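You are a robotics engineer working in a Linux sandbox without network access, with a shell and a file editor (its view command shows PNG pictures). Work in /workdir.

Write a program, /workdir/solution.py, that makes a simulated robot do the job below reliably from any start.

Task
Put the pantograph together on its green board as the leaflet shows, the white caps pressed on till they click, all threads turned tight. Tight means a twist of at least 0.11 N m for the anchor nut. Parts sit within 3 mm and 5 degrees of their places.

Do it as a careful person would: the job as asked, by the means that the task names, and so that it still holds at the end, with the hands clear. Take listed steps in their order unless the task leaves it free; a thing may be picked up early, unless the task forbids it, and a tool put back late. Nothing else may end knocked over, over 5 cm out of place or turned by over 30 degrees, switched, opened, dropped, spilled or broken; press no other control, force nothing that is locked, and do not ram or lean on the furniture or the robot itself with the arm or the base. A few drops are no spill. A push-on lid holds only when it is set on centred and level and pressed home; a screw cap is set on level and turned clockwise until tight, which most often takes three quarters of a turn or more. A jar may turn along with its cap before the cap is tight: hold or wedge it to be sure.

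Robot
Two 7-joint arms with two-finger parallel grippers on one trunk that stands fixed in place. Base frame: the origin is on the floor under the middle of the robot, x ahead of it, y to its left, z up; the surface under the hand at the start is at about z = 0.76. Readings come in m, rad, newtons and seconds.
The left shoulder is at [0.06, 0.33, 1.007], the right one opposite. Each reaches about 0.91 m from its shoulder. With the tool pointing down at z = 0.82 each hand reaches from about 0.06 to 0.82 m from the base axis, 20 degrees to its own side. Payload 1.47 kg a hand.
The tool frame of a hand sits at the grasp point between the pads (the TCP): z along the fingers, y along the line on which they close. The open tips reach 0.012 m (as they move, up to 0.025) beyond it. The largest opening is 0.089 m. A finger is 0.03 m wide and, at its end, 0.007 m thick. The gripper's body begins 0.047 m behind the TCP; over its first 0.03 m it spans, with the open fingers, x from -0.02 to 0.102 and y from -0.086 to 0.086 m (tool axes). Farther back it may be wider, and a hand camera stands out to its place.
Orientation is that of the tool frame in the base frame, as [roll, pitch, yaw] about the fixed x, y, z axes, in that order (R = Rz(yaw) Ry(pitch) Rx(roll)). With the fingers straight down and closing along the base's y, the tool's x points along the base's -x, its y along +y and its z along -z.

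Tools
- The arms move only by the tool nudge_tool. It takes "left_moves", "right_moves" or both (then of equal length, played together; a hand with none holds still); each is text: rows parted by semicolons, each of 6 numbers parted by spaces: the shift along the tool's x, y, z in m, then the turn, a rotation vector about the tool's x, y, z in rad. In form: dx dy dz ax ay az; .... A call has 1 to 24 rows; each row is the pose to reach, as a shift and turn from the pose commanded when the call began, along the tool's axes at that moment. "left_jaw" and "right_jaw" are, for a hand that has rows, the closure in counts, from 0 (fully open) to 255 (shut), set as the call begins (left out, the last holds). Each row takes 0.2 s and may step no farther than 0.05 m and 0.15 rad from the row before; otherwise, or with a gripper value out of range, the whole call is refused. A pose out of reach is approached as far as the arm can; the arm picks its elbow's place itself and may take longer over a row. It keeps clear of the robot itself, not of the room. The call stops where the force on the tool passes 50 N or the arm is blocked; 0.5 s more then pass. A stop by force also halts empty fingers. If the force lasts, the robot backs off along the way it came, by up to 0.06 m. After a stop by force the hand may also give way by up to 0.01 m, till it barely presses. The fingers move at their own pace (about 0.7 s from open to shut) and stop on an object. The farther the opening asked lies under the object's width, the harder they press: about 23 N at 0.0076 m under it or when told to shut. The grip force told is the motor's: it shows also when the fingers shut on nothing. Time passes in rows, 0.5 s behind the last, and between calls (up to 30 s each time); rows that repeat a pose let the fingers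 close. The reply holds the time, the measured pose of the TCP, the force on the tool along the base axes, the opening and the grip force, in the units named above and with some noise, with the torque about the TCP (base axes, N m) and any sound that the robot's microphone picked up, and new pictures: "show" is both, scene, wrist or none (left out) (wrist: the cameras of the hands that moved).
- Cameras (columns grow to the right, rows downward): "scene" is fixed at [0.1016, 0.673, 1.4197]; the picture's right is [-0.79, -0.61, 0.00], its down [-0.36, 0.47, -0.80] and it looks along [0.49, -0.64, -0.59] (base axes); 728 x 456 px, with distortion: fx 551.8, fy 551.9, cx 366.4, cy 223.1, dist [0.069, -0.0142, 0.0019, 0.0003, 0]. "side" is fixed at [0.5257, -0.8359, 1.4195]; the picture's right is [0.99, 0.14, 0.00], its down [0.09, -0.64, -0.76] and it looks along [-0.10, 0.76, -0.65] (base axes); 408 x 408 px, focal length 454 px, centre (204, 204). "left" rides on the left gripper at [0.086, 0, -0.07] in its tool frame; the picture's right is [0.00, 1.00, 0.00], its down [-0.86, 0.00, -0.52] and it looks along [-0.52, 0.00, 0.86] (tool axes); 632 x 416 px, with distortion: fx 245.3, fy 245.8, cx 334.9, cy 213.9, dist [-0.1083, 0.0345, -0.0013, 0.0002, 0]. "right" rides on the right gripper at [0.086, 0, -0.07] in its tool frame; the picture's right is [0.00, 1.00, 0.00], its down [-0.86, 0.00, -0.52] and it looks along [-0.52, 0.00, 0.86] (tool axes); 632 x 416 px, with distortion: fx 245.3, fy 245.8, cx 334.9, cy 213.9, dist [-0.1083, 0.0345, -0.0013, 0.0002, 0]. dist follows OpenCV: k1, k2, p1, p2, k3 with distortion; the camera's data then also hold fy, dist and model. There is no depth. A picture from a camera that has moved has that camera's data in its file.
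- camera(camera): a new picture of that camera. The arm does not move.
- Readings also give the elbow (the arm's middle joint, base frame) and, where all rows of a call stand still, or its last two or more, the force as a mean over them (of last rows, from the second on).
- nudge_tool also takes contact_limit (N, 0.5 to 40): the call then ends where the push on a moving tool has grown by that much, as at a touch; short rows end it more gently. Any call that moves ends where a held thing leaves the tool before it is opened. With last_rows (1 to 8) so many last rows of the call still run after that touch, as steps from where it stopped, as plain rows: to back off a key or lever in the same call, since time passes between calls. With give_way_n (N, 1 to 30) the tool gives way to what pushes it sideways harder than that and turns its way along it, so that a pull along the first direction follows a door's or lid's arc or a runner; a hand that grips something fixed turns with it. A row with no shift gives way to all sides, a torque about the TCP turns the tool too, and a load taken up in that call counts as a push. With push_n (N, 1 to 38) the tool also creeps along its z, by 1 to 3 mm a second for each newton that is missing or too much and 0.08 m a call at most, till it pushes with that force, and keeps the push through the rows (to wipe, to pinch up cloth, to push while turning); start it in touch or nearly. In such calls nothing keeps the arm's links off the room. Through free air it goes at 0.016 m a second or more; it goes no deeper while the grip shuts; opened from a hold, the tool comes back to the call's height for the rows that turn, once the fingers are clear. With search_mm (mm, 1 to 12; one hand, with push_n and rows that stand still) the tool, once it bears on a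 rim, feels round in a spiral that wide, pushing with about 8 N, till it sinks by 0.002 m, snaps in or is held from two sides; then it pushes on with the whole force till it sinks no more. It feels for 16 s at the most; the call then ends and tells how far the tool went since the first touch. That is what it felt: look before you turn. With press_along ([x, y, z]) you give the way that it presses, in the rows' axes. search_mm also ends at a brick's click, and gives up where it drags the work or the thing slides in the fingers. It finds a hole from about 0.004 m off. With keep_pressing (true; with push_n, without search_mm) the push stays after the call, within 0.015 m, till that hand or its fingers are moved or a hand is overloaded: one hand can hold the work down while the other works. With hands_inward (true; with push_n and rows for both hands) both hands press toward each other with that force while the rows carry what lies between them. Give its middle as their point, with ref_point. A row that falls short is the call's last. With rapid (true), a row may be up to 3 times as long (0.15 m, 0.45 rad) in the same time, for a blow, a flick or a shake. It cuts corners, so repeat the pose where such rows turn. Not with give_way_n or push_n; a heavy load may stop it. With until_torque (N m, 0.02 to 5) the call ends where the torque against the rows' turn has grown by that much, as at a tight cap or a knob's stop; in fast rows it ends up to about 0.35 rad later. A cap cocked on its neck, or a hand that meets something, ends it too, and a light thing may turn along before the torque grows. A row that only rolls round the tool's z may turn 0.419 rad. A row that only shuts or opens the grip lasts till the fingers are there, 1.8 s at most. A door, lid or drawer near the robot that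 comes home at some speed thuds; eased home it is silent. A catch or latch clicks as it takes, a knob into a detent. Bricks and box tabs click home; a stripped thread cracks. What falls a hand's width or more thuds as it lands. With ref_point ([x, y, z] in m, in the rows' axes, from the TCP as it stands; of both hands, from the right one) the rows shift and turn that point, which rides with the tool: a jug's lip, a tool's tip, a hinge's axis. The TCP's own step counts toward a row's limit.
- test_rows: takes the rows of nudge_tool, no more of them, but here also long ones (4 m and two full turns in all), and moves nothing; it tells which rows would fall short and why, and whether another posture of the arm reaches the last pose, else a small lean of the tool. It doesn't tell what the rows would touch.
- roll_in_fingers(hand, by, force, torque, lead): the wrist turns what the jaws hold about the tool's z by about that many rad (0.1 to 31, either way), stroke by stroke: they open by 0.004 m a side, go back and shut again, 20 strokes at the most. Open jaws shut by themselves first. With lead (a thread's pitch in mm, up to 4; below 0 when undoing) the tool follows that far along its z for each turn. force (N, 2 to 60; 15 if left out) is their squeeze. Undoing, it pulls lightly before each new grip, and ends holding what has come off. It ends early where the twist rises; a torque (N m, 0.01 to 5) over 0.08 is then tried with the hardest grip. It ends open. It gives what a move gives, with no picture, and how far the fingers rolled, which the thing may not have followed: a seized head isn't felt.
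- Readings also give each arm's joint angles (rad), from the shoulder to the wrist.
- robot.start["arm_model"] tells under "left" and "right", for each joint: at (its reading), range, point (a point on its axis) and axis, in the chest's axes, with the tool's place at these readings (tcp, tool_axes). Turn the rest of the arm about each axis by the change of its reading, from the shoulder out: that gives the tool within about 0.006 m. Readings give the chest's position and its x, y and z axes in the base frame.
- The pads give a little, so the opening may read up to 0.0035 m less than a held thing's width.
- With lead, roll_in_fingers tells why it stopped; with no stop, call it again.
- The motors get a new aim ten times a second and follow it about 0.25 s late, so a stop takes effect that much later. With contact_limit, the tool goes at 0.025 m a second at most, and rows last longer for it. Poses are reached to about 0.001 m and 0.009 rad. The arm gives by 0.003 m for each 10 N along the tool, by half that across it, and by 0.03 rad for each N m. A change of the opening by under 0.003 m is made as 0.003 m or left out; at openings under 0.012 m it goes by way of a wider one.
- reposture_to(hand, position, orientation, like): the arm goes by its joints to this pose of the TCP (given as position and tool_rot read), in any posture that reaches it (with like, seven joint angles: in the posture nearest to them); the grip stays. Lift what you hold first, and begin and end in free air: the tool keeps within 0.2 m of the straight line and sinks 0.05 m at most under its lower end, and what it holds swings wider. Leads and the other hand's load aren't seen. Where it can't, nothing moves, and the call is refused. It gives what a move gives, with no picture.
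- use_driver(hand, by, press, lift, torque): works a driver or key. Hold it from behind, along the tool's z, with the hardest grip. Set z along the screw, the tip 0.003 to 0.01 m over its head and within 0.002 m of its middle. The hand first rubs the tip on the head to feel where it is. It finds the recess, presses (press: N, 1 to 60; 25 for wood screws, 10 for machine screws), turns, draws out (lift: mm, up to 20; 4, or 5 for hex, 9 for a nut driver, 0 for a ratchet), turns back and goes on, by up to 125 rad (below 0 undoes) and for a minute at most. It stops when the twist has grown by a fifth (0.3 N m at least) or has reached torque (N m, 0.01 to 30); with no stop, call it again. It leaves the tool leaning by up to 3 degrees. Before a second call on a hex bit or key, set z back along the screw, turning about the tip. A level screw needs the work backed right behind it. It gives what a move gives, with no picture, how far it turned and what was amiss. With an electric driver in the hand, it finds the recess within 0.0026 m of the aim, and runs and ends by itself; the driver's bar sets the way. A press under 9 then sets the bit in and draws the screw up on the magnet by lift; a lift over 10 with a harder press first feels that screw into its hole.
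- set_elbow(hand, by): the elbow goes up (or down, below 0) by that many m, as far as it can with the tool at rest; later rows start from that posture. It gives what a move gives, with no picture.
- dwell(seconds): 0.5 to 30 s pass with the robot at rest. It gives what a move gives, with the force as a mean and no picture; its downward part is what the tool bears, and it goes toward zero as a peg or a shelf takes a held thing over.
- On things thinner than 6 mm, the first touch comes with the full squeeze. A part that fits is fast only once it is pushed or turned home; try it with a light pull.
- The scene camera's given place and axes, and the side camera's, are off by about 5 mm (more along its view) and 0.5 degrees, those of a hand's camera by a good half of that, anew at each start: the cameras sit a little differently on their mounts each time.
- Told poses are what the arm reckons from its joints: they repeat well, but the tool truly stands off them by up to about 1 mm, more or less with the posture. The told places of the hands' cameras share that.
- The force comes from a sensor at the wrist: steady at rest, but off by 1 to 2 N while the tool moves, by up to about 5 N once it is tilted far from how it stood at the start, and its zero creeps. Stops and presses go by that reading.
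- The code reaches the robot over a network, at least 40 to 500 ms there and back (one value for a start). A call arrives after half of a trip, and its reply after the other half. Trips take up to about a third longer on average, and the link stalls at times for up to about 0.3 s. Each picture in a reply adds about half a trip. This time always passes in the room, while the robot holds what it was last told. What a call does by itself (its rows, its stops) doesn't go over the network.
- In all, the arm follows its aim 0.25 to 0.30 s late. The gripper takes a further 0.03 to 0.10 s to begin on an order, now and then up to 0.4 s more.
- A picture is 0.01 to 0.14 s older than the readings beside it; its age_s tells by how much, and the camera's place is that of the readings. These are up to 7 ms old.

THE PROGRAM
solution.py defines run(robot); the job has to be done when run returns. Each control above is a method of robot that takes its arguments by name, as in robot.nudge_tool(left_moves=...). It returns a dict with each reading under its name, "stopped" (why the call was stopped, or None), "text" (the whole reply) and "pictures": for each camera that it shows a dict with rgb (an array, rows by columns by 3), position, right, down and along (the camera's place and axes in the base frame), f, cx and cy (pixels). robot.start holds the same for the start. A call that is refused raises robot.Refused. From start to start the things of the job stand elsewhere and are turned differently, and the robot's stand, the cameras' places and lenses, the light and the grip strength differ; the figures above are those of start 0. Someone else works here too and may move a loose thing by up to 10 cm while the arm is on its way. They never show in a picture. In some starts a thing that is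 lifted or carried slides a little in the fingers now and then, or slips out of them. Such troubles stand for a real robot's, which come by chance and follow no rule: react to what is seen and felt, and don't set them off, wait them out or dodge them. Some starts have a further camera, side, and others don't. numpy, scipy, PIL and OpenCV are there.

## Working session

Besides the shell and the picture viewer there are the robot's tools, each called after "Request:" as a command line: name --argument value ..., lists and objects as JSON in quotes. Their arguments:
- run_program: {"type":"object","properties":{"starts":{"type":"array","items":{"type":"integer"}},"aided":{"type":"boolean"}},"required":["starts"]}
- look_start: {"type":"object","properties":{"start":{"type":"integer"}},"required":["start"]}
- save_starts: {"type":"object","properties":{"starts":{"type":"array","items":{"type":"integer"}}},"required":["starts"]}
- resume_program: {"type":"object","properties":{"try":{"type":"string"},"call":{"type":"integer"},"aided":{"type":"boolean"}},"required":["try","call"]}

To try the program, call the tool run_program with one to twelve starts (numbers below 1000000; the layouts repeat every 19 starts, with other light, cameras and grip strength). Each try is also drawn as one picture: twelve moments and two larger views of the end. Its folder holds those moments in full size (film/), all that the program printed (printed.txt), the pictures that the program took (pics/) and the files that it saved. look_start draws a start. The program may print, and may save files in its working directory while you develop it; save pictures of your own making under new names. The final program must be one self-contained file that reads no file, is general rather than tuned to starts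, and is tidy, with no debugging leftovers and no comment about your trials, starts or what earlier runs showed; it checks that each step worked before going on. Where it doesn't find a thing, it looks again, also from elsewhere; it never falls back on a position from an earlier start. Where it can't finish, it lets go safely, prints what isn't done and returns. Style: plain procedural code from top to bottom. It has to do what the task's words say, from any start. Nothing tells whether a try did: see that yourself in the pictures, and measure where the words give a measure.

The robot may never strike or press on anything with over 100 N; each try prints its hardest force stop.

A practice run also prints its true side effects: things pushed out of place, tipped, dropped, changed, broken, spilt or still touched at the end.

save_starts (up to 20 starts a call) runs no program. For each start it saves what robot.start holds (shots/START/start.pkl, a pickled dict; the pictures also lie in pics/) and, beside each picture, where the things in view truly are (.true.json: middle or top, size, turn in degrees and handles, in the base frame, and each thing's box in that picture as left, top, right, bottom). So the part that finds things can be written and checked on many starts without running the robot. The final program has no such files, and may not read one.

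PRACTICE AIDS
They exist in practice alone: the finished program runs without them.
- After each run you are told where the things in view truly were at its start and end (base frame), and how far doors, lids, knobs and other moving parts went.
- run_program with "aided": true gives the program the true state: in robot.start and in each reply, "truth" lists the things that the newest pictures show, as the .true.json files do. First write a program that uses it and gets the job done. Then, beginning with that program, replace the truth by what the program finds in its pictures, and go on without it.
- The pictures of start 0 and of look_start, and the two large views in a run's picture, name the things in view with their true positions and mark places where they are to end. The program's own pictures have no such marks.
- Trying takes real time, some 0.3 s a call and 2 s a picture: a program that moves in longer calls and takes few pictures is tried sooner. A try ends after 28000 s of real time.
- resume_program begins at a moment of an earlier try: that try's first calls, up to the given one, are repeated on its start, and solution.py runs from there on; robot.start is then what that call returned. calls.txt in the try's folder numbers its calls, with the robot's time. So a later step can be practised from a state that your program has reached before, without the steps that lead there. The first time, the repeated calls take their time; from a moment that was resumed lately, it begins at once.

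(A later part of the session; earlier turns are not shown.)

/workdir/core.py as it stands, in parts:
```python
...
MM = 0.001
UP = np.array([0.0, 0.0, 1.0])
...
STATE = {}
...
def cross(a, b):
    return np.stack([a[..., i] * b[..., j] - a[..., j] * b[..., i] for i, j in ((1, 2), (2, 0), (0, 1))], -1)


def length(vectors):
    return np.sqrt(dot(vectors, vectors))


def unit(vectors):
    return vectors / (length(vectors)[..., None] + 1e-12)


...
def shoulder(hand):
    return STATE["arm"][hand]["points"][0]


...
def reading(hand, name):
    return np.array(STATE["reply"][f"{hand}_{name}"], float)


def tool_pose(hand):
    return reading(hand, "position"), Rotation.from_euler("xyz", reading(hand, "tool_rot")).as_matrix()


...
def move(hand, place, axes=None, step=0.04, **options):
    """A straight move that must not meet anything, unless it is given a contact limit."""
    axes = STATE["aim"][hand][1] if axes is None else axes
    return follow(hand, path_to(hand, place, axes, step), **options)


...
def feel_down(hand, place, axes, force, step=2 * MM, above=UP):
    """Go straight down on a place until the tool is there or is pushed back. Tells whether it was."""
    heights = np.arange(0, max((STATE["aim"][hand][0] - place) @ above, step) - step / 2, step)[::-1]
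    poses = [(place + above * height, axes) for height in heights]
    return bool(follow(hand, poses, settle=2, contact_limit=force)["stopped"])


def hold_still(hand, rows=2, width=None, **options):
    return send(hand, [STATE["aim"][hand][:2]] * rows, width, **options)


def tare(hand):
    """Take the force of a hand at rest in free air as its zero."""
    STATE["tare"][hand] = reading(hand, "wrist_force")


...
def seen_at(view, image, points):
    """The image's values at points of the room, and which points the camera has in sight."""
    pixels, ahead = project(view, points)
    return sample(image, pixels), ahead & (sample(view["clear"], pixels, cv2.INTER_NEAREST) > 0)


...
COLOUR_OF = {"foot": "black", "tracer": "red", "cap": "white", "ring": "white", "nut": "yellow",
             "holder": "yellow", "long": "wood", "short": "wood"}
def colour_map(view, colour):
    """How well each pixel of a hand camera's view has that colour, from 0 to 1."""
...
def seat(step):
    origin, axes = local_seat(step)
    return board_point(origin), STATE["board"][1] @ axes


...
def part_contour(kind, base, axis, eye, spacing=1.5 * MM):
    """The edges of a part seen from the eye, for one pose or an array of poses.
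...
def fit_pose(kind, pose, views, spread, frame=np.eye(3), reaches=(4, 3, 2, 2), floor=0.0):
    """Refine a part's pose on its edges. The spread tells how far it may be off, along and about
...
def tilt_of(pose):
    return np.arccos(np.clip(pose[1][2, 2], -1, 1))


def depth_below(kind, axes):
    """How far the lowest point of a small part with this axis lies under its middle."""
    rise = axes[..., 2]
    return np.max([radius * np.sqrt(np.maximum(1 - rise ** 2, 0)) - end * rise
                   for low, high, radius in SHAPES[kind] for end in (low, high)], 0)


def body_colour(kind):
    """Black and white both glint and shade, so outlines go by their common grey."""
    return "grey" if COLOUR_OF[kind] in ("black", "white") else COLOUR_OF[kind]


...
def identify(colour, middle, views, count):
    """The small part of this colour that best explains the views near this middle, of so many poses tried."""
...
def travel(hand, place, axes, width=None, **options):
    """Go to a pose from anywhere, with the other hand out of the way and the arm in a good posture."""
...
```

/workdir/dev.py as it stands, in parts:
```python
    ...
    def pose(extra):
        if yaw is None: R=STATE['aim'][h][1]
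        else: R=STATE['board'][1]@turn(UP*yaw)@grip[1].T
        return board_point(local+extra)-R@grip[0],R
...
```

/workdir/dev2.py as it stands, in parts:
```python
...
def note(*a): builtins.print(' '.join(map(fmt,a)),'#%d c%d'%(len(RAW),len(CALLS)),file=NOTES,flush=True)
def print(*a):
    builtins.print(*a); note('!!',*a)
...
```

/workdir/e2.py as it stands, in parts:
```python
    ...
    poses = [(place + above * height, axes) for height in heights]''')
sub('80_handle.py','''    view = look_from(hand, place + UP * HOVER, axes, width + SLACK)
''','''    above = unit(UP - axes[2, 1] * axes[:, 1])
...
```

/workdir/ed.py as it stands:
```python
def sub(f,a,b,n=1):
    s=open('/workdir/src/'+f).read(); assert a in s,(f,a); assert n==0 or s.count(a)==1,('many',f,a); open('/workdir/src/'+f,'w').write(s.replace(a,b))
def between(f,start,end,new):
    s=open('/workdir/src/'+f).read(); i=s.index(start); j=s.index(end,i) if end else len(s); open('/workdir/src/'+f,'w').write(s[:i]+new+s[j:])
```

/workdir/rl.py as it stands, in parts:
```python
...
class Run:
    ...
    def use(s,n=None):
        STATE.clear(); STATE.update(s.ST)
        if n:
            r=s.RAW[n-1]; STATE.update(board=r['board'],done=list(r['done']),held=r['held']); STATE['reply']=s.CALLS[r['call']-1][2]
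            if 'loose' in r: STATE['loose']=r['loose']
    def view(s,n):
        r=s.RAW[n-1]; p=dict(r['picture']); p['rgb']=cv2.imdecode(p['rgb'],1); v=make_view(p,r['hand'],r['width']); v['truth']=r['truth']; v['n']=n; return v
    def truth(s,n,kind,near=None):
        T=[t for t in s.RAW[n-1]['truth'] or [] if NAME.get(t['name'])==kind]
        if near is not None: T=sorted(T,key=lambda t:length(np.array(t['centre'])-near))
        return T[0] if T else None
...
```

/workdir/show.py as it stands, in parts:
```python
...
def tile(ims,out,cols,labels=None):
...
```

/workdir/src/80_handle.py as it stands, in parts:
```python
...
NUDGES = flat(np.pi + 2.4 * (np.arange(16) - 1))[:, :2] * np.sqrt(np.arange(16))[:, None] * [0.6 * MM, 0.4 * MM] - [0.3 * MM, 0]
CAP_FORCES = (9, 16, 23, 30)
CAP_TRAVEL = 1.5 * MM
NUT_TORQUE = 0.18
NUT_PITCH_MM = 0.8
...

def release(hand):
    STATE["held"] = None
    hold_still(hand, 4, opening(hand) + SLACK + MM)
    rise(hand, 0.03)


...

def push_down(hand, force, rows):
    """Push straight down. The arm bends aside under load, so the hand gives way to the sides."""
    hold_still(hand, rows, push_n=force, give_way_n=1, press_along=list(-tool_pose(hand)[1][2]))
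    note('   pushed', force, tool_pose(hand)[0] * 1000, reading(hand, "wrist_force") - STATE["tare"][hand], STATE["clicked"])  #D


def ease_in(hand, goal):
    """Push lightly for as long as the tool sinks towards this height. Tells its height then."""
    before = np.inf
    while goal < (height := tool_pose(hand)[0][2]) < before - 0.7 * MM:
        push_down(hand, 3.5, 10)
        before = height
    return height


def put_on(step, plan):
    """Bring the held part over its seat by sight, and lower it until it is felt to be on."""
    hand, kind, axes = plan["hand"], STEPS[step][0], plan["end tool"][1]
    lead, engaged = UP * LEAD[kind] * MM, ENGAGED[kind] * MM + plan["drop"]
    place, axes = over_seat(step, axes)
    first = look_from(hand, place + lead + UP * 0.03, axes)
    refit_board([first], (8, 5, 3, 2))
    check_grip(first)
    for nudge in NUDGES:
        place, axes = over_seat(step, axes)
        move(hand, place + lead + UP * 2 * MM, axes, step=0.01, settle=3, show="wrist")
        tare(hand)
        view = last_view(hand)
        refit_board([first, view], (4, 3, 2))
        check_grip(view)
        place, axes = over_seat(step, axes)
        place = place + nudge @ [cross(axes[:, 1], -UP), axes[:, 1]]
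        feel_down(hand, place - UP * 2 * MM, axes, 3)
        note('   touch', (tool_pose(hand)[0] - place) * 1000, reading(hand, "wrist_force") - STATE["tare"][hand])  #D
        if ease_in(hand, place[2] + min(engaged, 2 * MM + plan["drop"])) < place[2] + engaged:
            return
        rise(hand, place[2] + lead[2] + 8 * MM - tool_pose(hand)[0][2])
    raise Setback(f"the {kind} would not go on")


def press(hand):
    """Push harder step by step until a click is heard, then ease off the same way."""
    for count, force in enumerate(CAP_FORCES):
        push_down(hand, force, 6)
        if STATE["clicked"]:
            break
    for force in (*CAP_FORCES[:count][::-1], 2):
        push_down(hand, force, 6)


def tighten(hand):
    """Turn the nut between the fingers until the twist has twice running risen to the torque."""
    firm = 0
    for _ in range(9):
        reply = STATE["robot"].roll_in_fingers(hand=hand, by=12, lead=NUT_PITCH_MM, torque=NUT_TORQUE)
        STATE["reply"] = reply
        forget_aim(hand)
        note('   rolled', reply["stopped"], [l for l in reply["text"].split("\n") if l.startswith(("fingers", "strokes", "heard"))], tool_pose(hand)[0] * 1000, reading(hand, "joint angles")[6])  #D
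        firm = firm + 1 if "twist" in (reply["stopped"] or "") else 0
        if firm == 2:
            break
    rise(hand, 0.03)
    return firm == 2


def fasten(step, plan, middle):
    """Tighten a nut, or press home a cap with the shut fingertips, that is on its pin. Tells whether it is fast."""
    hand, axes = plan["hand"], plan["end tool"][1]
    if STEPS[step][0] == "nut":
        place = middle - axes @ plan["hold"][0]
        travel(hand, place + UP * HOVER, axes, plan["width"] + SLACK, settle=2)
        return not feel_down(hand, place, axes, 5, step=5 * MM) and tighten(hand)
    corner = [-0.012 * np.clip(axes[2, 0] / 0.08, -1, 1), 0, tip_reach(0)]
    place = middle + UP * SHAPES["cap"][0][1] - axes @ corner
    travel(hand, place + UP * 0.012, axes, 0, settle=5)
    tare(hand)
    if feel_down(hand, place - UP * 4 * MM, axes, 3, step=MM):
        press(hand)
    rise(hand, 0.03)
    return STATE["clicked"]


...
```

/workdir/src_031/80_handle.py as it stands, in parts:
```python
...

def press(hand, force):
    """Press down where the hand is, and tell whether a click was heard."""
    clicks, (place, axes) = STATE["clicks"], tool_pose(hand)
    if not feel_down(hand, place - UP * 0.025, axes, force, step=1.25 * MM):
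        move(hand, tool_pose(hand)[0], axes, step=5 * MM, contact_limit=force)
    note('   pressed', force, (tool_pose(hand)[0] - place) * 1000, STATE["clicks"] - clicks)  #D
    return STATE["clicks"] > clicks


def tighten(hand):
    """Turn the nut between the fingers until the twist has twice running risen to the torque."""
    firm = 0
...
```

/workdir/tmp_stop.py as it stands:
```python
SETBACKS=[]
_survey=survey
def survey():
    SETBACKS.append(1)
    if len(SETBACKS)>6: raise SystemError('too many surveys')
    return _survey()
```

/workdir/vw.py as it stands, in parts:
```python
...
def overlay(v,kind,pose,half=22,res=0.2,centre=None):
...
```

Request:
resume_program --try "032_start64" --call 283

```text
start 64: the program ran to its end; ended at 952 s after 8 calls; force stops 0; side effects: pantograph cap2 is still touched; pantograph short1 is still touched; picture: runs/039_start64/film.png
truly, at the start (base frame, m): setting board middle [0.575, -0.07, 0.778], turned -92.0 degrees; pivot foot middle [0.442, -0.366, 0.782], turned 56.0 degrees; pivot foot middle [0.53, -0.439, 0.782], turned -178.0 degrees; pivot foot middle [0.489, -0.41, 0.782], turned -178.0 degrees; tracer foot middle [0.639, -0.483, 0.778], turned -79.0 degrees; long arm middle [0.575, 0.285, 0.776], turned 0.0 degrees; long arm middle [0.575, 0.235, 0.776], turned 0.0 degrees; short arm middle [0.575, 0.185, 0.776], turned 0.0 degrees; short arm middle [0.575, 0.135, 0.776], turned 0.0 degrees; lead holder middle [0.59, -0.306, 0.773], turned 27.0 degrees; ring weight middle [0.54, -0.35, 0.771], turned 107.0 degrees; pivot cap middle [0.55, -0.306, 0.772], turned -108.0 degrees; pivot cap middle [0.722, -0.345, 0.766], turned -56.0 degrees; pivot cap middle [0.689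, -0.478, 0.769], turned 67.0 degrees; pivot cap middle [0.629, -0.279, 0.772], turned 32.0 degrees; anchor nut middle [0.663, -0.373, 0.772], turned 59.0 degrees
truly, at the end (base frame, m): setting board middle [0.575, -0.07, 0.778], turned -92.0 degrees; pivot foot middle [0.581, -0.005, 0.783], turned 87.0 degrees; pivot foot middle [0.577, -0.135, 0.783], turned -155.0 degrees; pivot foot middle [0.659, -0.073, 0.783], turned -179.0 degrees; tracer foot middle [0.499, -0.067, 0.783], turned -24.0 degrees; long arm middle [0.576, -0.136, 0.789], turned -143.0 degrees; long arm middle [0.581, -0.006, 0.783], turned -41.0 degrees; short arm middle [0.538, -0.102, 0.784], turned -41.0 degrees; short arm middle [0.539, -0.036, 0.788], turned 37.0 degrees; lead holder middle [0.59, -0.306, 0.773], turned 27.0 degrees; ring weight middle [0.54, -0.35, 0.771], turned 107.0 degrees; pivot cap middle [0.577, -0.135, 0.798], turned -150.0 degrees; pivot cap middle [0.659, -0.073, 0.798], turned -2.0 degrees; pivot cap middle [0.499, -0.068, 0.799], turned -172.0 degrees; pivot cap middle [0.581, -0.005, 0.798], turned 54.0 degrees; anchor nut middle [0.663, -0.373, 0.772], turned 59.0 degrees
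start 939.0 [499.2 -67.2 816.9] [0.3, 0.0, 0.5] [-0.02, 0.1, -0.01] 0.0176 ['stopped in row 9 (right hand): the force on the tool changed']
down 940.6 [499.2 -67.2 816.6] [0.3, 0.2, 4.3] [0.08, 0.06, 0.0] 0.0176 []
down 942.2 [499.2 -67.1 816.4] [0.2, -0.4, 7.5] [0.06, 0.06, -0.01] 0.0176 []
down 943.8 [499.3 -66.9 816.1] [-0.4, -0.4, 12.0] [0.05, 0.09, -0.01] 0.0176 []
down 945.4 [499.2 -66.7 816. ] [-0.4, -0.9, 15.1] [0.05, 0.07, -0.02] 0.0176 []
down 947.0 [499.1 -66.8 815.8] [-0.6, -0.7, 19.6] [0.08, 0.06, -0.02] 0.0176 []
down 948.6 [498.6 -66.8 815.2] [-2.4, -1.1, 23.1] [0.28, 0.0, -0.09] 0.0176 ['heard: snap']
down 950.1 [498.5 -66.8 815.1] [-3.5, -2.1, 28.5] [0.24, 0.04, -0.08] 0.0176 []
back 952.1 [499.2 -67.2 816.8] [0.0, -0.2, 0.9] [0.0, 0.05, -0.01] 0.0176 ['heard: pop']
```

Request:
resume_program --try "037_start81" --call 234

```text
start 81: the program ran to its end; ended at 877 s after 9 calls; force stops 0; side effects: pantograph cap0 is still touched; pantograph short1 is still touched; picture: runs/040_start81/film.png
truly, at the start (base frame, m): setting board middle [0.676, -0.02, 0.778], turned -91.0 degrees; pivot foot middle [0.683, -0.245, 0.782], turned 121.0 degrees; pivot foot middle [0.694, -0.394, 0.782], turned -47.0 degrees; pivot foot middle [0.835, -0.292, 0.771], turned -90.0 degrees; tracer foot middle [0.552, -0.416, 0.782], turned 57.0 degrees; long arm middle [0.665, 0.35, 0.776], turned 5.0 degrees; long arm middle [0.669, 0.3, 0.776], turned 5.0 degrees; short arm middle [0.673, 0.251, 0.776], turned 5.0 degrees; short arm middle [0.677, 0.201, 0.776], turned 5.0 degrees; lead holder middle [0.77, -0.343, 0.773], turned -105.0 degrees; ring weight middle [0.673, -0.335, 0.771], turned -14.0 degrees; pivot cap middle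 [0.82, -0.21, 0.766], turned -119.0 degrees; pivot cap middle [0.619, -0.352, 0.772], turned 97.0 degrees; pivot cap middle [0.787, -0.39, 0.772], turned -147.0 degrees; pivot cap middle [0.558, -0.359, 0.772], turned -102.0 degrees; anchor nut middle [0.581, -0.287, 0.772], turned -175.0 degrees
truly, at the end (base frame, m): setting board middle [0.676, -0.019, 0.778], turned -91.0 degrees; pivot foot middle [0.68, 0.045, 0.786], turned 142.0 degrees; pivot foot middle [0.76, -0.02, 0.783], turned -4.0 degrees; pivot foot middle [0.679, -0.084, 0.783], turned -84.0 degrees; tracer foot middle [0.599, -0.018, 0.783], turned 94.0 degrees; long arm middle [0.679, -0.084, 0.79], turned -141.0 degrees; long arm middle [0.68, 0.045, 0.787], turned -39.0 degrees; short arm middle [0.639, -0.051, 0.784], turned -39.0 degrees; short arm middle [0.639, 0.014, 0.792], turned 37.0 degrees; lead holder middle [0.772, -0.335, 0.773], turned -105.0 degrees; ring weight middle [0.673, -0.335, 0.771], turned -14.0 degrees; pivot cap middle [0.68, 0.045, 0.801], turned -101.0 degrees; pivot cap middle [0.619, -0.352, 0.772], turned 97.0 degrees; pivot cap middle [0.787, -0.39, 0.772], turned -147.0 degrees; pivot cap middle [0.558, -0.359, 0.772], turned -102.0 degrees; anchor nut middle [0.581, -0.287, 0.772], turned -175.0 degrees
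start 860.4 [682.5  47.  822.7] [0.2, 0.1, 3.2] [-0.01, 0.12, 0.01] 0.018 []
down 862.2 [682.4  47.3 822.6] [-0.1, -0.5, 5.2] [-0.04, 0.13, 0.01] 0.018 []
down 863.9 [682.3  47.1 822.5] [-0.4, -0.1, 7.8] [-0.05, 0.12, 0.01] 0.018 []
down 865.6 [682.3  47.3 822.4] [-0.5, -0.5, 10.7] [-0.11, 0.18, 0.0] 0.018 []
down 867.4 [682.4  47.5 822.2] [-1.8, -1.6, 13.9] [-0.11, 0.2, 0.01] 0.018 []
down 869.1 [681.8  47.3 821.3] [-1.3, -1.1, 14.8] [-0.05, 0.2, 0.02] 0.018 ['heard: snap']
down 870.9 [682.1  47.3 820.9] [-1.7, -1.5, 18.7] [-0.08, 0.23, 0.02] 0.018 []
down 872.6 [682.2  47.3 819.1] [-0.8, -1.0, 18.7] [-0.09, 0.15, 0.01] 0.018 []
down 874.4 [681.9  47.2 815.6] [1.1, -0.2, 17.7] [-0.08, 0.1, 0.0] 0.018 []
back 876.7 [681.9  46.9 818.9] [2.0, 0.8, -1.2] [0.02, 0.01, 0.02] 0.018 []
```

```bash
cd /workdir; python3 - <<'EOF'
from ed import *
between('80_handle.py','def push_down','def put_on','''def ease_in(hand, goal):
    """Push down lightly, giving way to the sides, for as long as the tool sinks. Tells its height then."""
    before = np.inf
    while goal < (height := tool_pose(hand)[0][2]) < before - 0.7 * MM:
        hold_still(hand, 10, push_n=3.5, give_way_n=1, press_along=list(-tool_pose(hand)[1][2]))
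        note('   eased', (tool_pose(hand)[0][2] - goal) * 1000, reading(hand, "wrist_force") - STATE["tare"][hand])  #D
        before = height
    return height


''')
between('80_handle.py','def press(','def tighten','''def press(hand, force):
    """Press straight down where the hand is. The arm gives about its shoulder, so the aim swings that way."""
    place, axes = tool_pose(hand)
    reach = unit(place - shoulder(hand))
    above = unit(UP - reach[2] * reach)
    if not feel_down(hand, place - above * force * 1.1 * MM, axes, force, 1.25 * MM, above):
        move(hand, tool_pose(hand)[0], axes, step=5 * MM, contact_limit=force)
    note('   pressed', force, (tool_pose(hand)[0] - place) * 1000, int(STATE["clicked"]))  #D


''')
sub('80_handle.py','''    travel(hand, place + UP * 0.012, axes, 0, settle=5)
    tare(hand)
    if feel_down(hand, place - UP * 4 * MM, axes, 3, step=MM):
        press(hand)
''','''    travel(hand, place + UP * 0.012, axes, 0, settle=3)
    if feel_down(hand, place - UP * 4 * MM, axes, 3, step=MM):
        press(hand, 29)
''')
sub('80_handle.py','''    release(hand)
    return kind != "cap" or fasten(step, plan, seat(step)[0] + UP * CAP_TRAVEL)
''','''    if kind == "cap":
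        press(hand, 24)
    release(hand)
    return kind != "cap" or STATE["clicked"]
''')
sub('80_handle.py','''CAP_FORCES = (9, 16, 23, 30)
CAP_TRAVEL = 1.5 * MM
''','')
EOF
python3 build.py dev2.py tmp_stop.py; python3 - <<'EOF'
from rl import *
R=Run(37,83)
ims=[]
for n in (98,99,100,101,102,103):
    R.use(n); v=R.view(n); t=R.truth(n,'foot',np.array([0.577,-0.135,0.78])); print(t)
    ims.append(overlay(v,'foot',(seat('foot right')[0],np.eye(3)),half=35,res=0.2))
tile(ims,'v/a.png',3)
print(seat('foot right')[0])
EOF
```

```text
{'name': 'pivot foot', 'centre': [0.578, -0.134, 0.785], 'size': [0.022, 0.022, 0.032], 'yaw': -178.0, 'tilt': 21, 'foot_top_z': [0.765, 0.806]}
{'name': 'pivot foot', 'centre': [0.578, -0.134, 0.785], 'size': [0.022, 0.022, 0.032], 'yaw': -178.0, 'tilt': 21, 'foot_top_z': [0.765, 0.806]}
{'name': 'pivot foot', 'centre': [0.578, -0.134, 0.785], 'size': [0.022, 0.022, 0.032], 'yaw': -178.0, 'tilt': 21, 'foot_top_z': [0.765, 0.806]}
{'name': 'pivot foot', 'centre': [0.578, -0.134, 0.785], 'size': [0.022, 0.022, 0.032], 'yaw': -178.0, 'tilt': 21, 'foot_top_z': [0.765, 0.806]}
{'name': 'pivot foot', 'centre': [0.578, -0.134, 0.785], 'size': [0.022, 0.022, 0.032], 'yaw': -178.0, 'tilt': 21, 'foot_top_z': [0.765, 0.806]}
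{'name': 'pivot foot', 'centre': [0.578, -0.134, 0.785], 'size': [0.022, 0.022, 0.032], 'yaw': -178.0, 'tilt': 21, 'foot_top_z': [0.765, 0.806]}
[ 0.58 -0.14  0.77]
```

View /workdir/v/a.png

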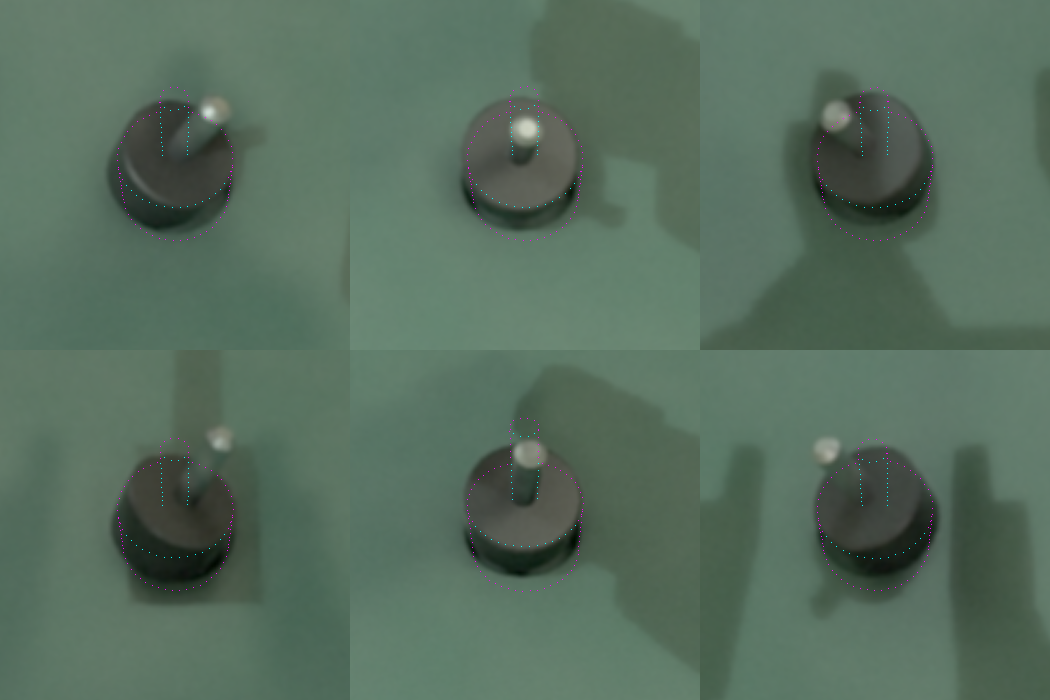

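```bash
cd /workdir; cat > t5.py <<'EOF'
from rl import *
import core
R=Run(37,83)
def parts(kind,pose,views):
    origin, axes = pose
    fill = spill = 0.0
    for view in views:
        points, _, outwards, _, outline = part_contour(kind, origin, axes[:, 2], view["place"], 2 * MM)
        body = outline & (length(cross(points - origin, axes[:, 2])) > 5 * MM)
        points, outwards = points[body], outwards[body]
        inside = np.r_[points - 2.5 * MM * outwards, (points + origin) / 2]
        fill += np.mean(np.multiply(*seen_at(view, colour_map(view, COLOUR_OF[kind]), inside)))
        spill += np.mean(seen_at(view, colour_map(view, body_colour(kind)), points + 3 * MM * outwards)[0])
    return fill/len(views),spill/len(views),(origin[2] - depth_below(kind, axes[:, 2]))*1000
ims=[]
for ns in ((101,102,103),(123,124,125),(77,78,79),(67,68,69)):
    R.use(ns[0]); vs=[R.view(n) for n in ns]
    mid=np.array([0.575,-0.137,0.777]) if ns[0]>100 else np.array([0.637,-0.139,0.78]) if ns[0]>70 else np.array([0.489,-0.411,0.774])
    p=identify('grey',mid,vs,8); pose=p['pose']
    print(p['kind'],p['score'],pose[0]*1000,np.degrees(tilt_of(pose)),parts('foot',pose,vs),fit_pose('foot',pose,vs,[3*MM]*3+[0.2]*3)[1],fit_pose('foot',pose,vs,[3*MM]*3+[0.2]*3,floor=0.772)[1])
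    if ns[0] in (101,77): ims+=[overlay(v,'foot',pose,half=35,res=0.2) for v in vs]
tile(ims,'v/a.png',3)
EOF
python3 t5.py
```

```text
foot 0.6859837042363814 [ 575.43 -137.71  777.57] 18.860360915652087 (np.float32(0.7539022), np.float32(0.0109218275), np.float64(767.3922824671153)) 0.41650560922259633 0.40745023571299477
foot 0.7912893934852071 [ 575.35 -138.28  778.16] 18.84826548836682 (np.float32(0.79699534), np.float32(0.00039722418), np.float64(767.9806401620652)) 0.5602737769337255 0.5996663100558718
foot 0.8957807320475665 [ 637.1  -138.51  779.65] 0.332448908166051 (np.float32(0.75713235), np.float32(0.0018113296), np.float64(772.5853565161817)) 0.5701130235041664 0.5701130235041664
foot 0.8786186639474809 [ 488.6  -411.3   774.55] 1.5869415225244008 (np.float32(0.8233134), np.float32(0.003185882), np.float64(767.2460614717453)) 0.5328523208731648 0.5319568572001537
```

View /workdir/v/a.png

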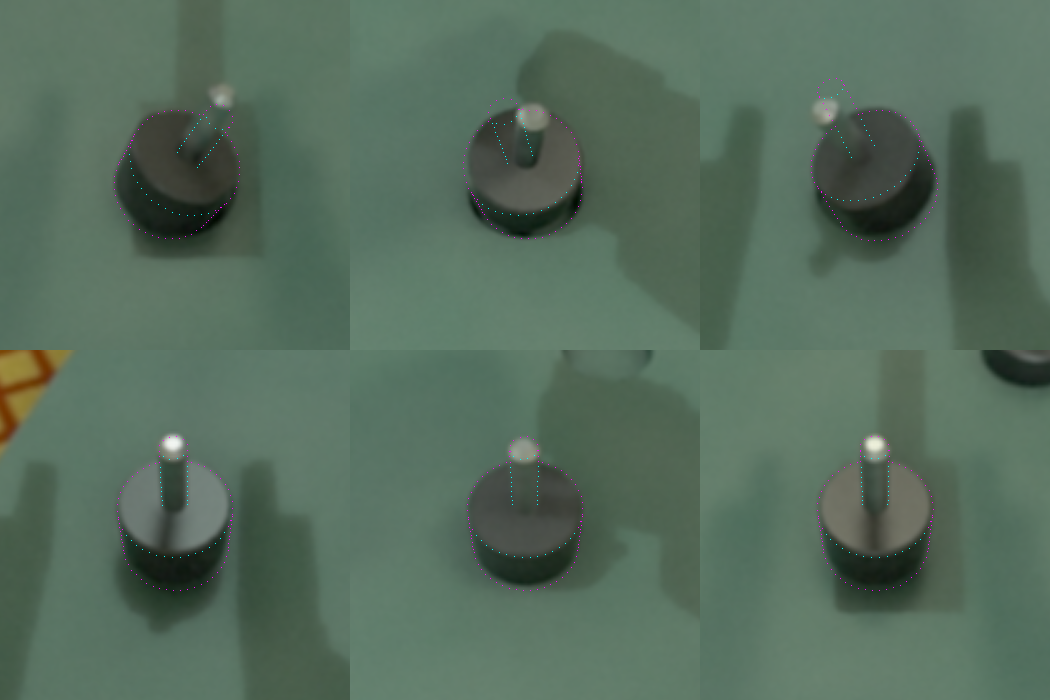

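```bash
cd /workdir; ls; wc -l src/*; cat src/00_head.py src/10_arm.py
```

```text
ba.py
ba1.py
ba2.py
ba_cam.pkl
ba_tool.pkl
bias.py
build.py
calls.py
col.pkl
core.py
cp.py
dev.py
dev2.py
ds.py
e1.py
e2.py
ed.py
geo.py
held.py
hold.pkl
hold2.py
hold3.py
hold4.py
hold5.pkl
hold5.py
holdp.pkl
k1.pkl
k2.pkl
kin.py
lay
leaf.py
lib0.py
mem.py
miss.py
mk.py
nt.sh
o1.txt
o2.txt
off.py
old_40_setup.py
out.txt
pics
pr.sh
rl.py
runs
sheet.py
shots
show.py
sim.py
solution.py
src
src_029
src_031
st.py
start0
t.py
t2.py
t3.py
t4.py
t5.py
tmp_stop.py
v
vw.py
why.py
x.py
x2.py
x3.py
x4.py
  139 src/00_head.py
  182 src/10_arm.py
  144 src/20_camera.py
   43 src/25_colour.py
  133 src/30_board.py
  119 src/50_parts.py
  226 src/55_find.py
  220 src/60_relief.py
  193 src/65_survey.py
  234 src/70_plan.py
  233 src/80_handle.py
   83 src/90_run.py
 1949 total
"""Put the pantograph together on its board, in the order of the leaflet.

Each hand first calibrates its camera on the board. Every part is then looked for,
stood upright if need be, carried to its place, fitted by sight and touch, and checked.
Lengths are in metres and angles in radians, in the robot's base frame.
"""
from functools import lru_cache
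from itertools import product

import cv2
import numpy as np
from scipy import ndimage
from scipy.spatial.transform import Rotation

MM = 0.001
UP = np.array([0.0, 0.0, 1.0])
HANDS = ("left", "right")
OTHER = {"left": "right", "right": "left"}

# The board, in its own frame: the origin in the middle of its top, x towards the lettering.
BOARD_HALF = np.array([110, 160]) * MM
BOARD_THICK = 12 * MM
MAT_THICK = 6 * MM
TABLE_Z = 0.76
LEVELS = TABLE_Z + np.array([0, MAT_THICK, BOARD_THICK])
SPOTS = {name: np.array([x, y, 0]) * MM for name, (x, y) in {
    "anchor": (-77, 130), "left": (3, 65), "top": (83, 0),
    "right": (3, -65), "tracer": (-77, 0), "boss": (-77, -130)}.items()}
RECESSES = ("left", "top", "right", "tracer")
RECESS_RADIUS = 11.65 * MM
RECESS_DEPTH = 5 * MM
POST_RADIUS = 11.3 * MM
ANCHOR_HEIGHT = 9.5 * MM
BOSS_HEIGHT = 14.7 * MM
POSTS = {"anchor": [(0, 9 * MM, 11 * MM), (9 * MM, 25 * MM, 2.4 * MM)], "boss": [(0, 14 * MM, 11 * MM)]}

# The leaflet's steps in order: the part, the spots it goes on, and the height of its middle.
STEPS = {"foot left": ("foot", ["left"], 2), "foot top": ("foot", ["top"], 2),
         "foot right": ("foot", ["right"], 2), "foot tracer": ("tracer", ["tracer"], 2),
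         "arm 1": ("long", ["anchor", "left", "top"], 11.5), "arm 2": ("short", ["tracer", "right"], 11.5),
         "arm 3": ("long", ["boss", "right", "top"], 16.7), "arm 4": ("short", ["tracer", "left"], 16.7),
         "cap left": ("cap", ["left"], 25.7), "cap top": ("cap", ["top"], 25.7),
         "cap right": ("cap", ["right"], 25.7), "cap tracer": ("cap", ["tracer"], 25.7),
         "nut": ("nut", ["anchor"], 22.5), "holder": ("holder", ["boss"], 27.1), "ring": ("ring", ["boss"], 40.6)}

# The hand, in the tool frame.
CAMERA_AT = np.array([0.086, 0.0, -0.07])
CAMERA_AXES = np.array([[0, 1, 0], [-0.85599, 0, -0.51699], [-0.51699, 0, 0.85599]])
FULL_OPENING = 0.0888

STATE = {}
note = keep = lambda *a: None  #D


class Setback(Exception):
    """A step did not go as planned; the text says how."""


class Shortfall(Setback):
    """A hand did not get to a pose."""


# ---------------------------------------------------------------- geometry

def dot(a, b):
    return np.einsum("...k,...k->...", a, b)


def cross(a, b):
    return np.stack([a[..., i] * b[..., j] - a[..., j] * b[..., i] for i, j in ((1, 2), (2, 0), (0, 1))], -1)


def length(vectors):
    return np.sqrt(dot(vectors, vectors))


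def unit(vectors):
    return vectors / (length(vectors)[..., None] + 1e-12)


def turn(vector):
    return cv2.Rodrigues(np.asarray(vector, float))[0]


def turn_of(matrix):
    return Rotation.from_matrix(matrix).as_rotvec()


def nearest_turn(matrix):
    u, _, vt = np.linalg.svd(matrix)
    return u @ vt


def swing(a, b):
    """The shortest rotation vector that takes the direction a to b."""
    axis = cross(a, b)
    return unit(axis) * np.arctan2(length(axis), a @ b)


def flat(angle):
    return np.stack([np.cos(angle), np.sin(angle), np.zeros_like(angle, float)], -1)


def bearing(vector):
    return np.arctan2(vector[..., 1], vector[..., 0])


def wrap(angle):
    return (angle + np.pi) % (2 * np.pi) - np.pi


def tool_axes(heading, lean=0.0):
    """Fingers down, camera side towards the heading; a lean swings the fingers that way."""
    return turn(UP * heading) @ turn([0, -lean, 0]) @ np.diag([1.0, -1.0, -1.0])


def compose(outer, inner):
    """A pose is a place and a matrix of axes. This is the inner pose, carried by the outer one."""
    return outer[0] + outer[1] @ inner[0], outer[1] @ inner[1]


def invert(pose):
    return -pose[0] @ pose[1], pose[1].T


def box_corners(box):
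    return np.array([[x, y, z] for x in box[0] for y in box[1] for z in box[2]])


def robust_step(rows, wanted, weights, prior_rows, prior_wanted, scale):
    """Reweighted least squares; also returns which equations are met, and the normal matrix."""
    step = np.zeros(rows.shape[1])
    for _ in range(4):
        trust = weights ** 2 / (1 + ((wanted - rows @ step) * weights / scale) ** 2)
        normal = (rows.T * trust) @ rows + prior_rows.T @ prior_rows
        step = np.linalg.solve(normal, (rows.T * trust) @ wanted + prior_rows.T @ prior_wanted)
    return step, np.abs(wanted - rows @ step) * weights < 2 * scale, normal


# ---------------------------------------------------------------- the arms

def read_arm(start, hand):
    model = start["arm_model"][hand]
    chest = np.array(start["chest position"], float)
    axes = np.array(start["chest axes"], float)
    return {"at": np.array(model["at"]), "range": np.array(model["range"]),
            "points": np.array(model["point"]) @ axes + chest,
            "axes": unit(np.array(model["axis"]) @ axes),
            "tcp": np.array(model["tcp"]) @ axes + chest,
            "tool": nearest_turn((np.array(model["tool_axes"]) @ axes).T)}


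def forward(hand, joints):
    """The tool's pose, and a point and the axis of each joint."""
    arm = STATE["arm"][hand]
    rotation, shift, points, axes = np.eye(3), np.zeros(3), [], []
    for point, axis, angle in zip(arm["points"], arm["axes"], joints - arm["at"]):
        points.append(rotation @ point + shift)
        axes.append(rotation @ axis)
        step = turn(axes[-1] * angle)
        rotation, shift = step @ rotation, step @ (shift - points[-1]) + points[-1]
    return rotation @ arm["tcp"] + shift, rotation @ arm["tool"], np.array(points), np.array(axes)


def inverse(hand, place, axes, joints):
    """Joint angles near the given ones for a pose, and by how much it is missed."""
    for _ in range(25):
        tcp, tool, points, spins = forward(hand, joints)
        miss = np.r_[place - tcp, 0.3 * cv2.Rodrigues(axes @ tool.T)[0].ravel()]
        if length(miss) < 2e-4:
            break
        jacobian = np.r_[cross(spins, tcp - points).T, 0.3 * spins.T]
        step = jacobian.T @ np.linalg.solve(jacobian @ jacobian.T + 2e-4 * np.eye(6), miss)
        joints = joints + step * min(1.0, 0.5 / np.abs(step).max())
    return joints, length(miss)


def shoulder(hand):
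    return STATE["arm"][hand]["points"][0]


def outward(hand, place):
    return bearing(place - shoulder(hand))


def elbow_up(hand, place, axes):
    """The joint angles for a pose with the elbow up, and by how much the pose is missed."""
    heading, side = outward(hand, place - 0.25 * axes[:, 2]), STATE["arm"][hand]["axes"][0][2]
    seed = np.array([side * heading, 0.4, 0, 1.6, 0, 1.1, -side * wrap(bearing(axes[:, 0]) - heading)])
    joints, miss = inverse(hand, place, axes, seed)
    return np.r_[joints[:6], wrap(joints[6])], miss


def strain(hand, place, axes):
    """How near the arm is at a pose to an end stop, a straight elbow or a straight wrist: 0 at ease, 1 too near."""
    (joints, miss), (low, high) = elbow_up(hand, place, axes), STATE["arm"][hand]["range"].T
    room = min((joints - low).min() - 0.12, (high - joints).min() - 0.12,
               joints[3] - 0.62, joints[5] - 0.2, 2.5 - abs(joints[6]))
    return np.clip(1 - room / 0.2, 0, 1) if miss < MM else 1


def reading(hand, name):
    return np.array(STATE["reply"][f"{hand}_{name}"], float)


def tool_pose(hand):
    return reading(hand, "position"), Rotation.from_euler("xyz", reading(hand, "tool_rot")).as_matrix()


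def opening(hand):
    return float(reading(hand, "grip_width"))


def closed_on(hand, width):
    """Whether the fingers stand as they do on a thing of this width, with their pads giving a little."""
    return abs(opening(hand) - width + MM) < 3.5 * MM


def jaw_counts(width):
    widths = [0.0, 0.0076, 0.016, 0.0229, 0.0328, 0.0441, 0.0668, FULL_OPENING]
    return int(round(np.interp(width, widths, [255, 230, 210, 190, 160, 128, 64, 0])))


def tip_reach(width):
    """How far the fingertips stand beyond the TCP; they move on an arc."""
    return np.sqrt(0.055 ** 2 - (0.03547 - (FULL_OPENING - width) / 2) ** 2) - 0.03004


def forget_aim(hand, count=1):
    STATE["aim"][hand] = (*tool_pose(hand), count)


def send(hand, poses, width=None, **options):
    """One call through a list of poses. The commanded pose, which the rows start from,
    is not told, so it is kept as a running mean of where the tool lands when it is free."""
    start, frame, count = STATE["aim"][hand]
    rows = [np.r_[(place - start) @ frame, turn_of(frame.T @ axes)] for place, axes in poses]
    options[f"{hand}_moves"] = "; ".join(" ".join(f"{v:.5f}" for v in row) for row in rows)
    if width is not None:
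        options[f"{hand}_jaw"] = jaw_counts(width)
    reply = STATE["reply"] = STATE["robot"].nudge_tool(**options)
    heard = str(reply.get("heard"))
    STATE["clicked"] = (STATE["clicked"] or "snap" in heard or "click" in heard) and "pop" not in heard
    (place, axes), (landed, landed_axes) = poses[-1], tool_pose(hand)
    off, twist = landed - place, turn_of(landed_axes @ axes.T)
    free = length(reading(hand, "wrist_force") - STATE["tare"][hand]) < 2.5
    if "push_n" in options or count == 0:
        forget_aim(hand, int(free and length(rows[-1][:3]) > 0.02))
    elif reply["stopped"]:
        forget_aim(hand)
    elif (length(off) > 12 * MM or length(twist) > 0.08) and (free or "contact_limit" not in options):
        forget_aim(hand)
        raise Shortfall(f"the {hand} hand fell short of a pose")
    else:
        moved, turned = free and length(rows[-1][:3]) > 3 * MM, free and length(rows[-1][3:]) > 0.03
        gain = 1 / (count + 1)
        STATE["aim"][hand] = (place + off * gain * moved, turn(twist * gain * turned) @ axes,
                              min(count + moved, 7))
    if STATE["held"] and ("held thing" in (reply["stopped"] or "") or not closed_on(hand, STATE["held"]["width"])):
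        STATE["held"] = None
        raise Setback(f"a part slipped out of the {hand} hand")
    if reply["stopped"] and "contact_limit" not in options:
        raise Setback(f"the {hand} hand was stopped: {reply['stopped']}")
    return reply


def path_to(hand, place, axes, step=0.04):
    """Poses on a straight line; the wrist rolls the way that keeps off its end stop."""
    start, frame, _ = STATE["aim"][hand]
    tip = swing(frame[:, 2], axes[:, 2])
    roll = turn_of((turn(tip) @ frame).T @ axes)[2]

    def between(share):
        return start + (place - start) * share, turn(tip * share) @ frame @ turn(UP * roll * share)

    if length(place - start) > 0.03 or abs(roll) > 0.2:
        joints = reading(hand, "joint angles")
        for share in np.linspace(0.2, 1, 5):
            joints = inverse(hand, *between(share), joints)[0]
        _, tool, _, spins = forward(hand, joints)
        roll += (wrap(joints[6]) - joints[6]) * np.sign(spins[6] @ tool[:, 2])
    count = int(max(length(place - start) / step, np.hypot(length(tip), roll) / 0.14)) + 1
    return [between((k + 1) / count) for k in range(count)]


def follow(hand, poses, width=None, settle=0, **options):
    """Go through any number of poses; a picture, if asked for, is taken at the last."""
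    poses = poses + poses[-1:] * settle
    while True:
        batch, poses = poses[:22], poses[22:]
        reply = send(hand, batch, width, **{k: v for k, v in options.items() if k != "show" or not poses})
        if reply["stopped"] or not poses:
            return reply


def move(hand, place, axes=None, step=0.04, **options):
    """A straight move that must not meet anything, unless it is given a contact limit."""
    axes = STATE["aim"][hand][1] if axes is None else axes
    return follow(hand, path_to(hand, place, axes, step), **options)


def rise(hand, by, **options):
    return move(hand, STATE["aim"][hand][0] + UP * by, step=0.008, **options)


def feel_down(hand, place, axes, force, step=2 * MM, above=UP):
    """Go straight down on a place until the tool is there or is pushed back. Tells whether it was."""
    heights = np.arange(0, max((STATE["aim"][hand][0] - place) @ above, step) - step / 2, step)[::-1]
    poses = [(place + above * height, axes) for height in heights]
    return bool(follow(hand, poses, settle=2, contact_limit=force)["stopped"])


def hold_still(hand, rows=2, width=None, **options):
    return send(hand, [STATE["aim"][hand][:2]] * rows, width, **options)


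def tare(hand):
    """Take the force of a hand at rest in free air as its zero."""
    STATE["tare"][hand] = reading(hand, "wrist_force")
```

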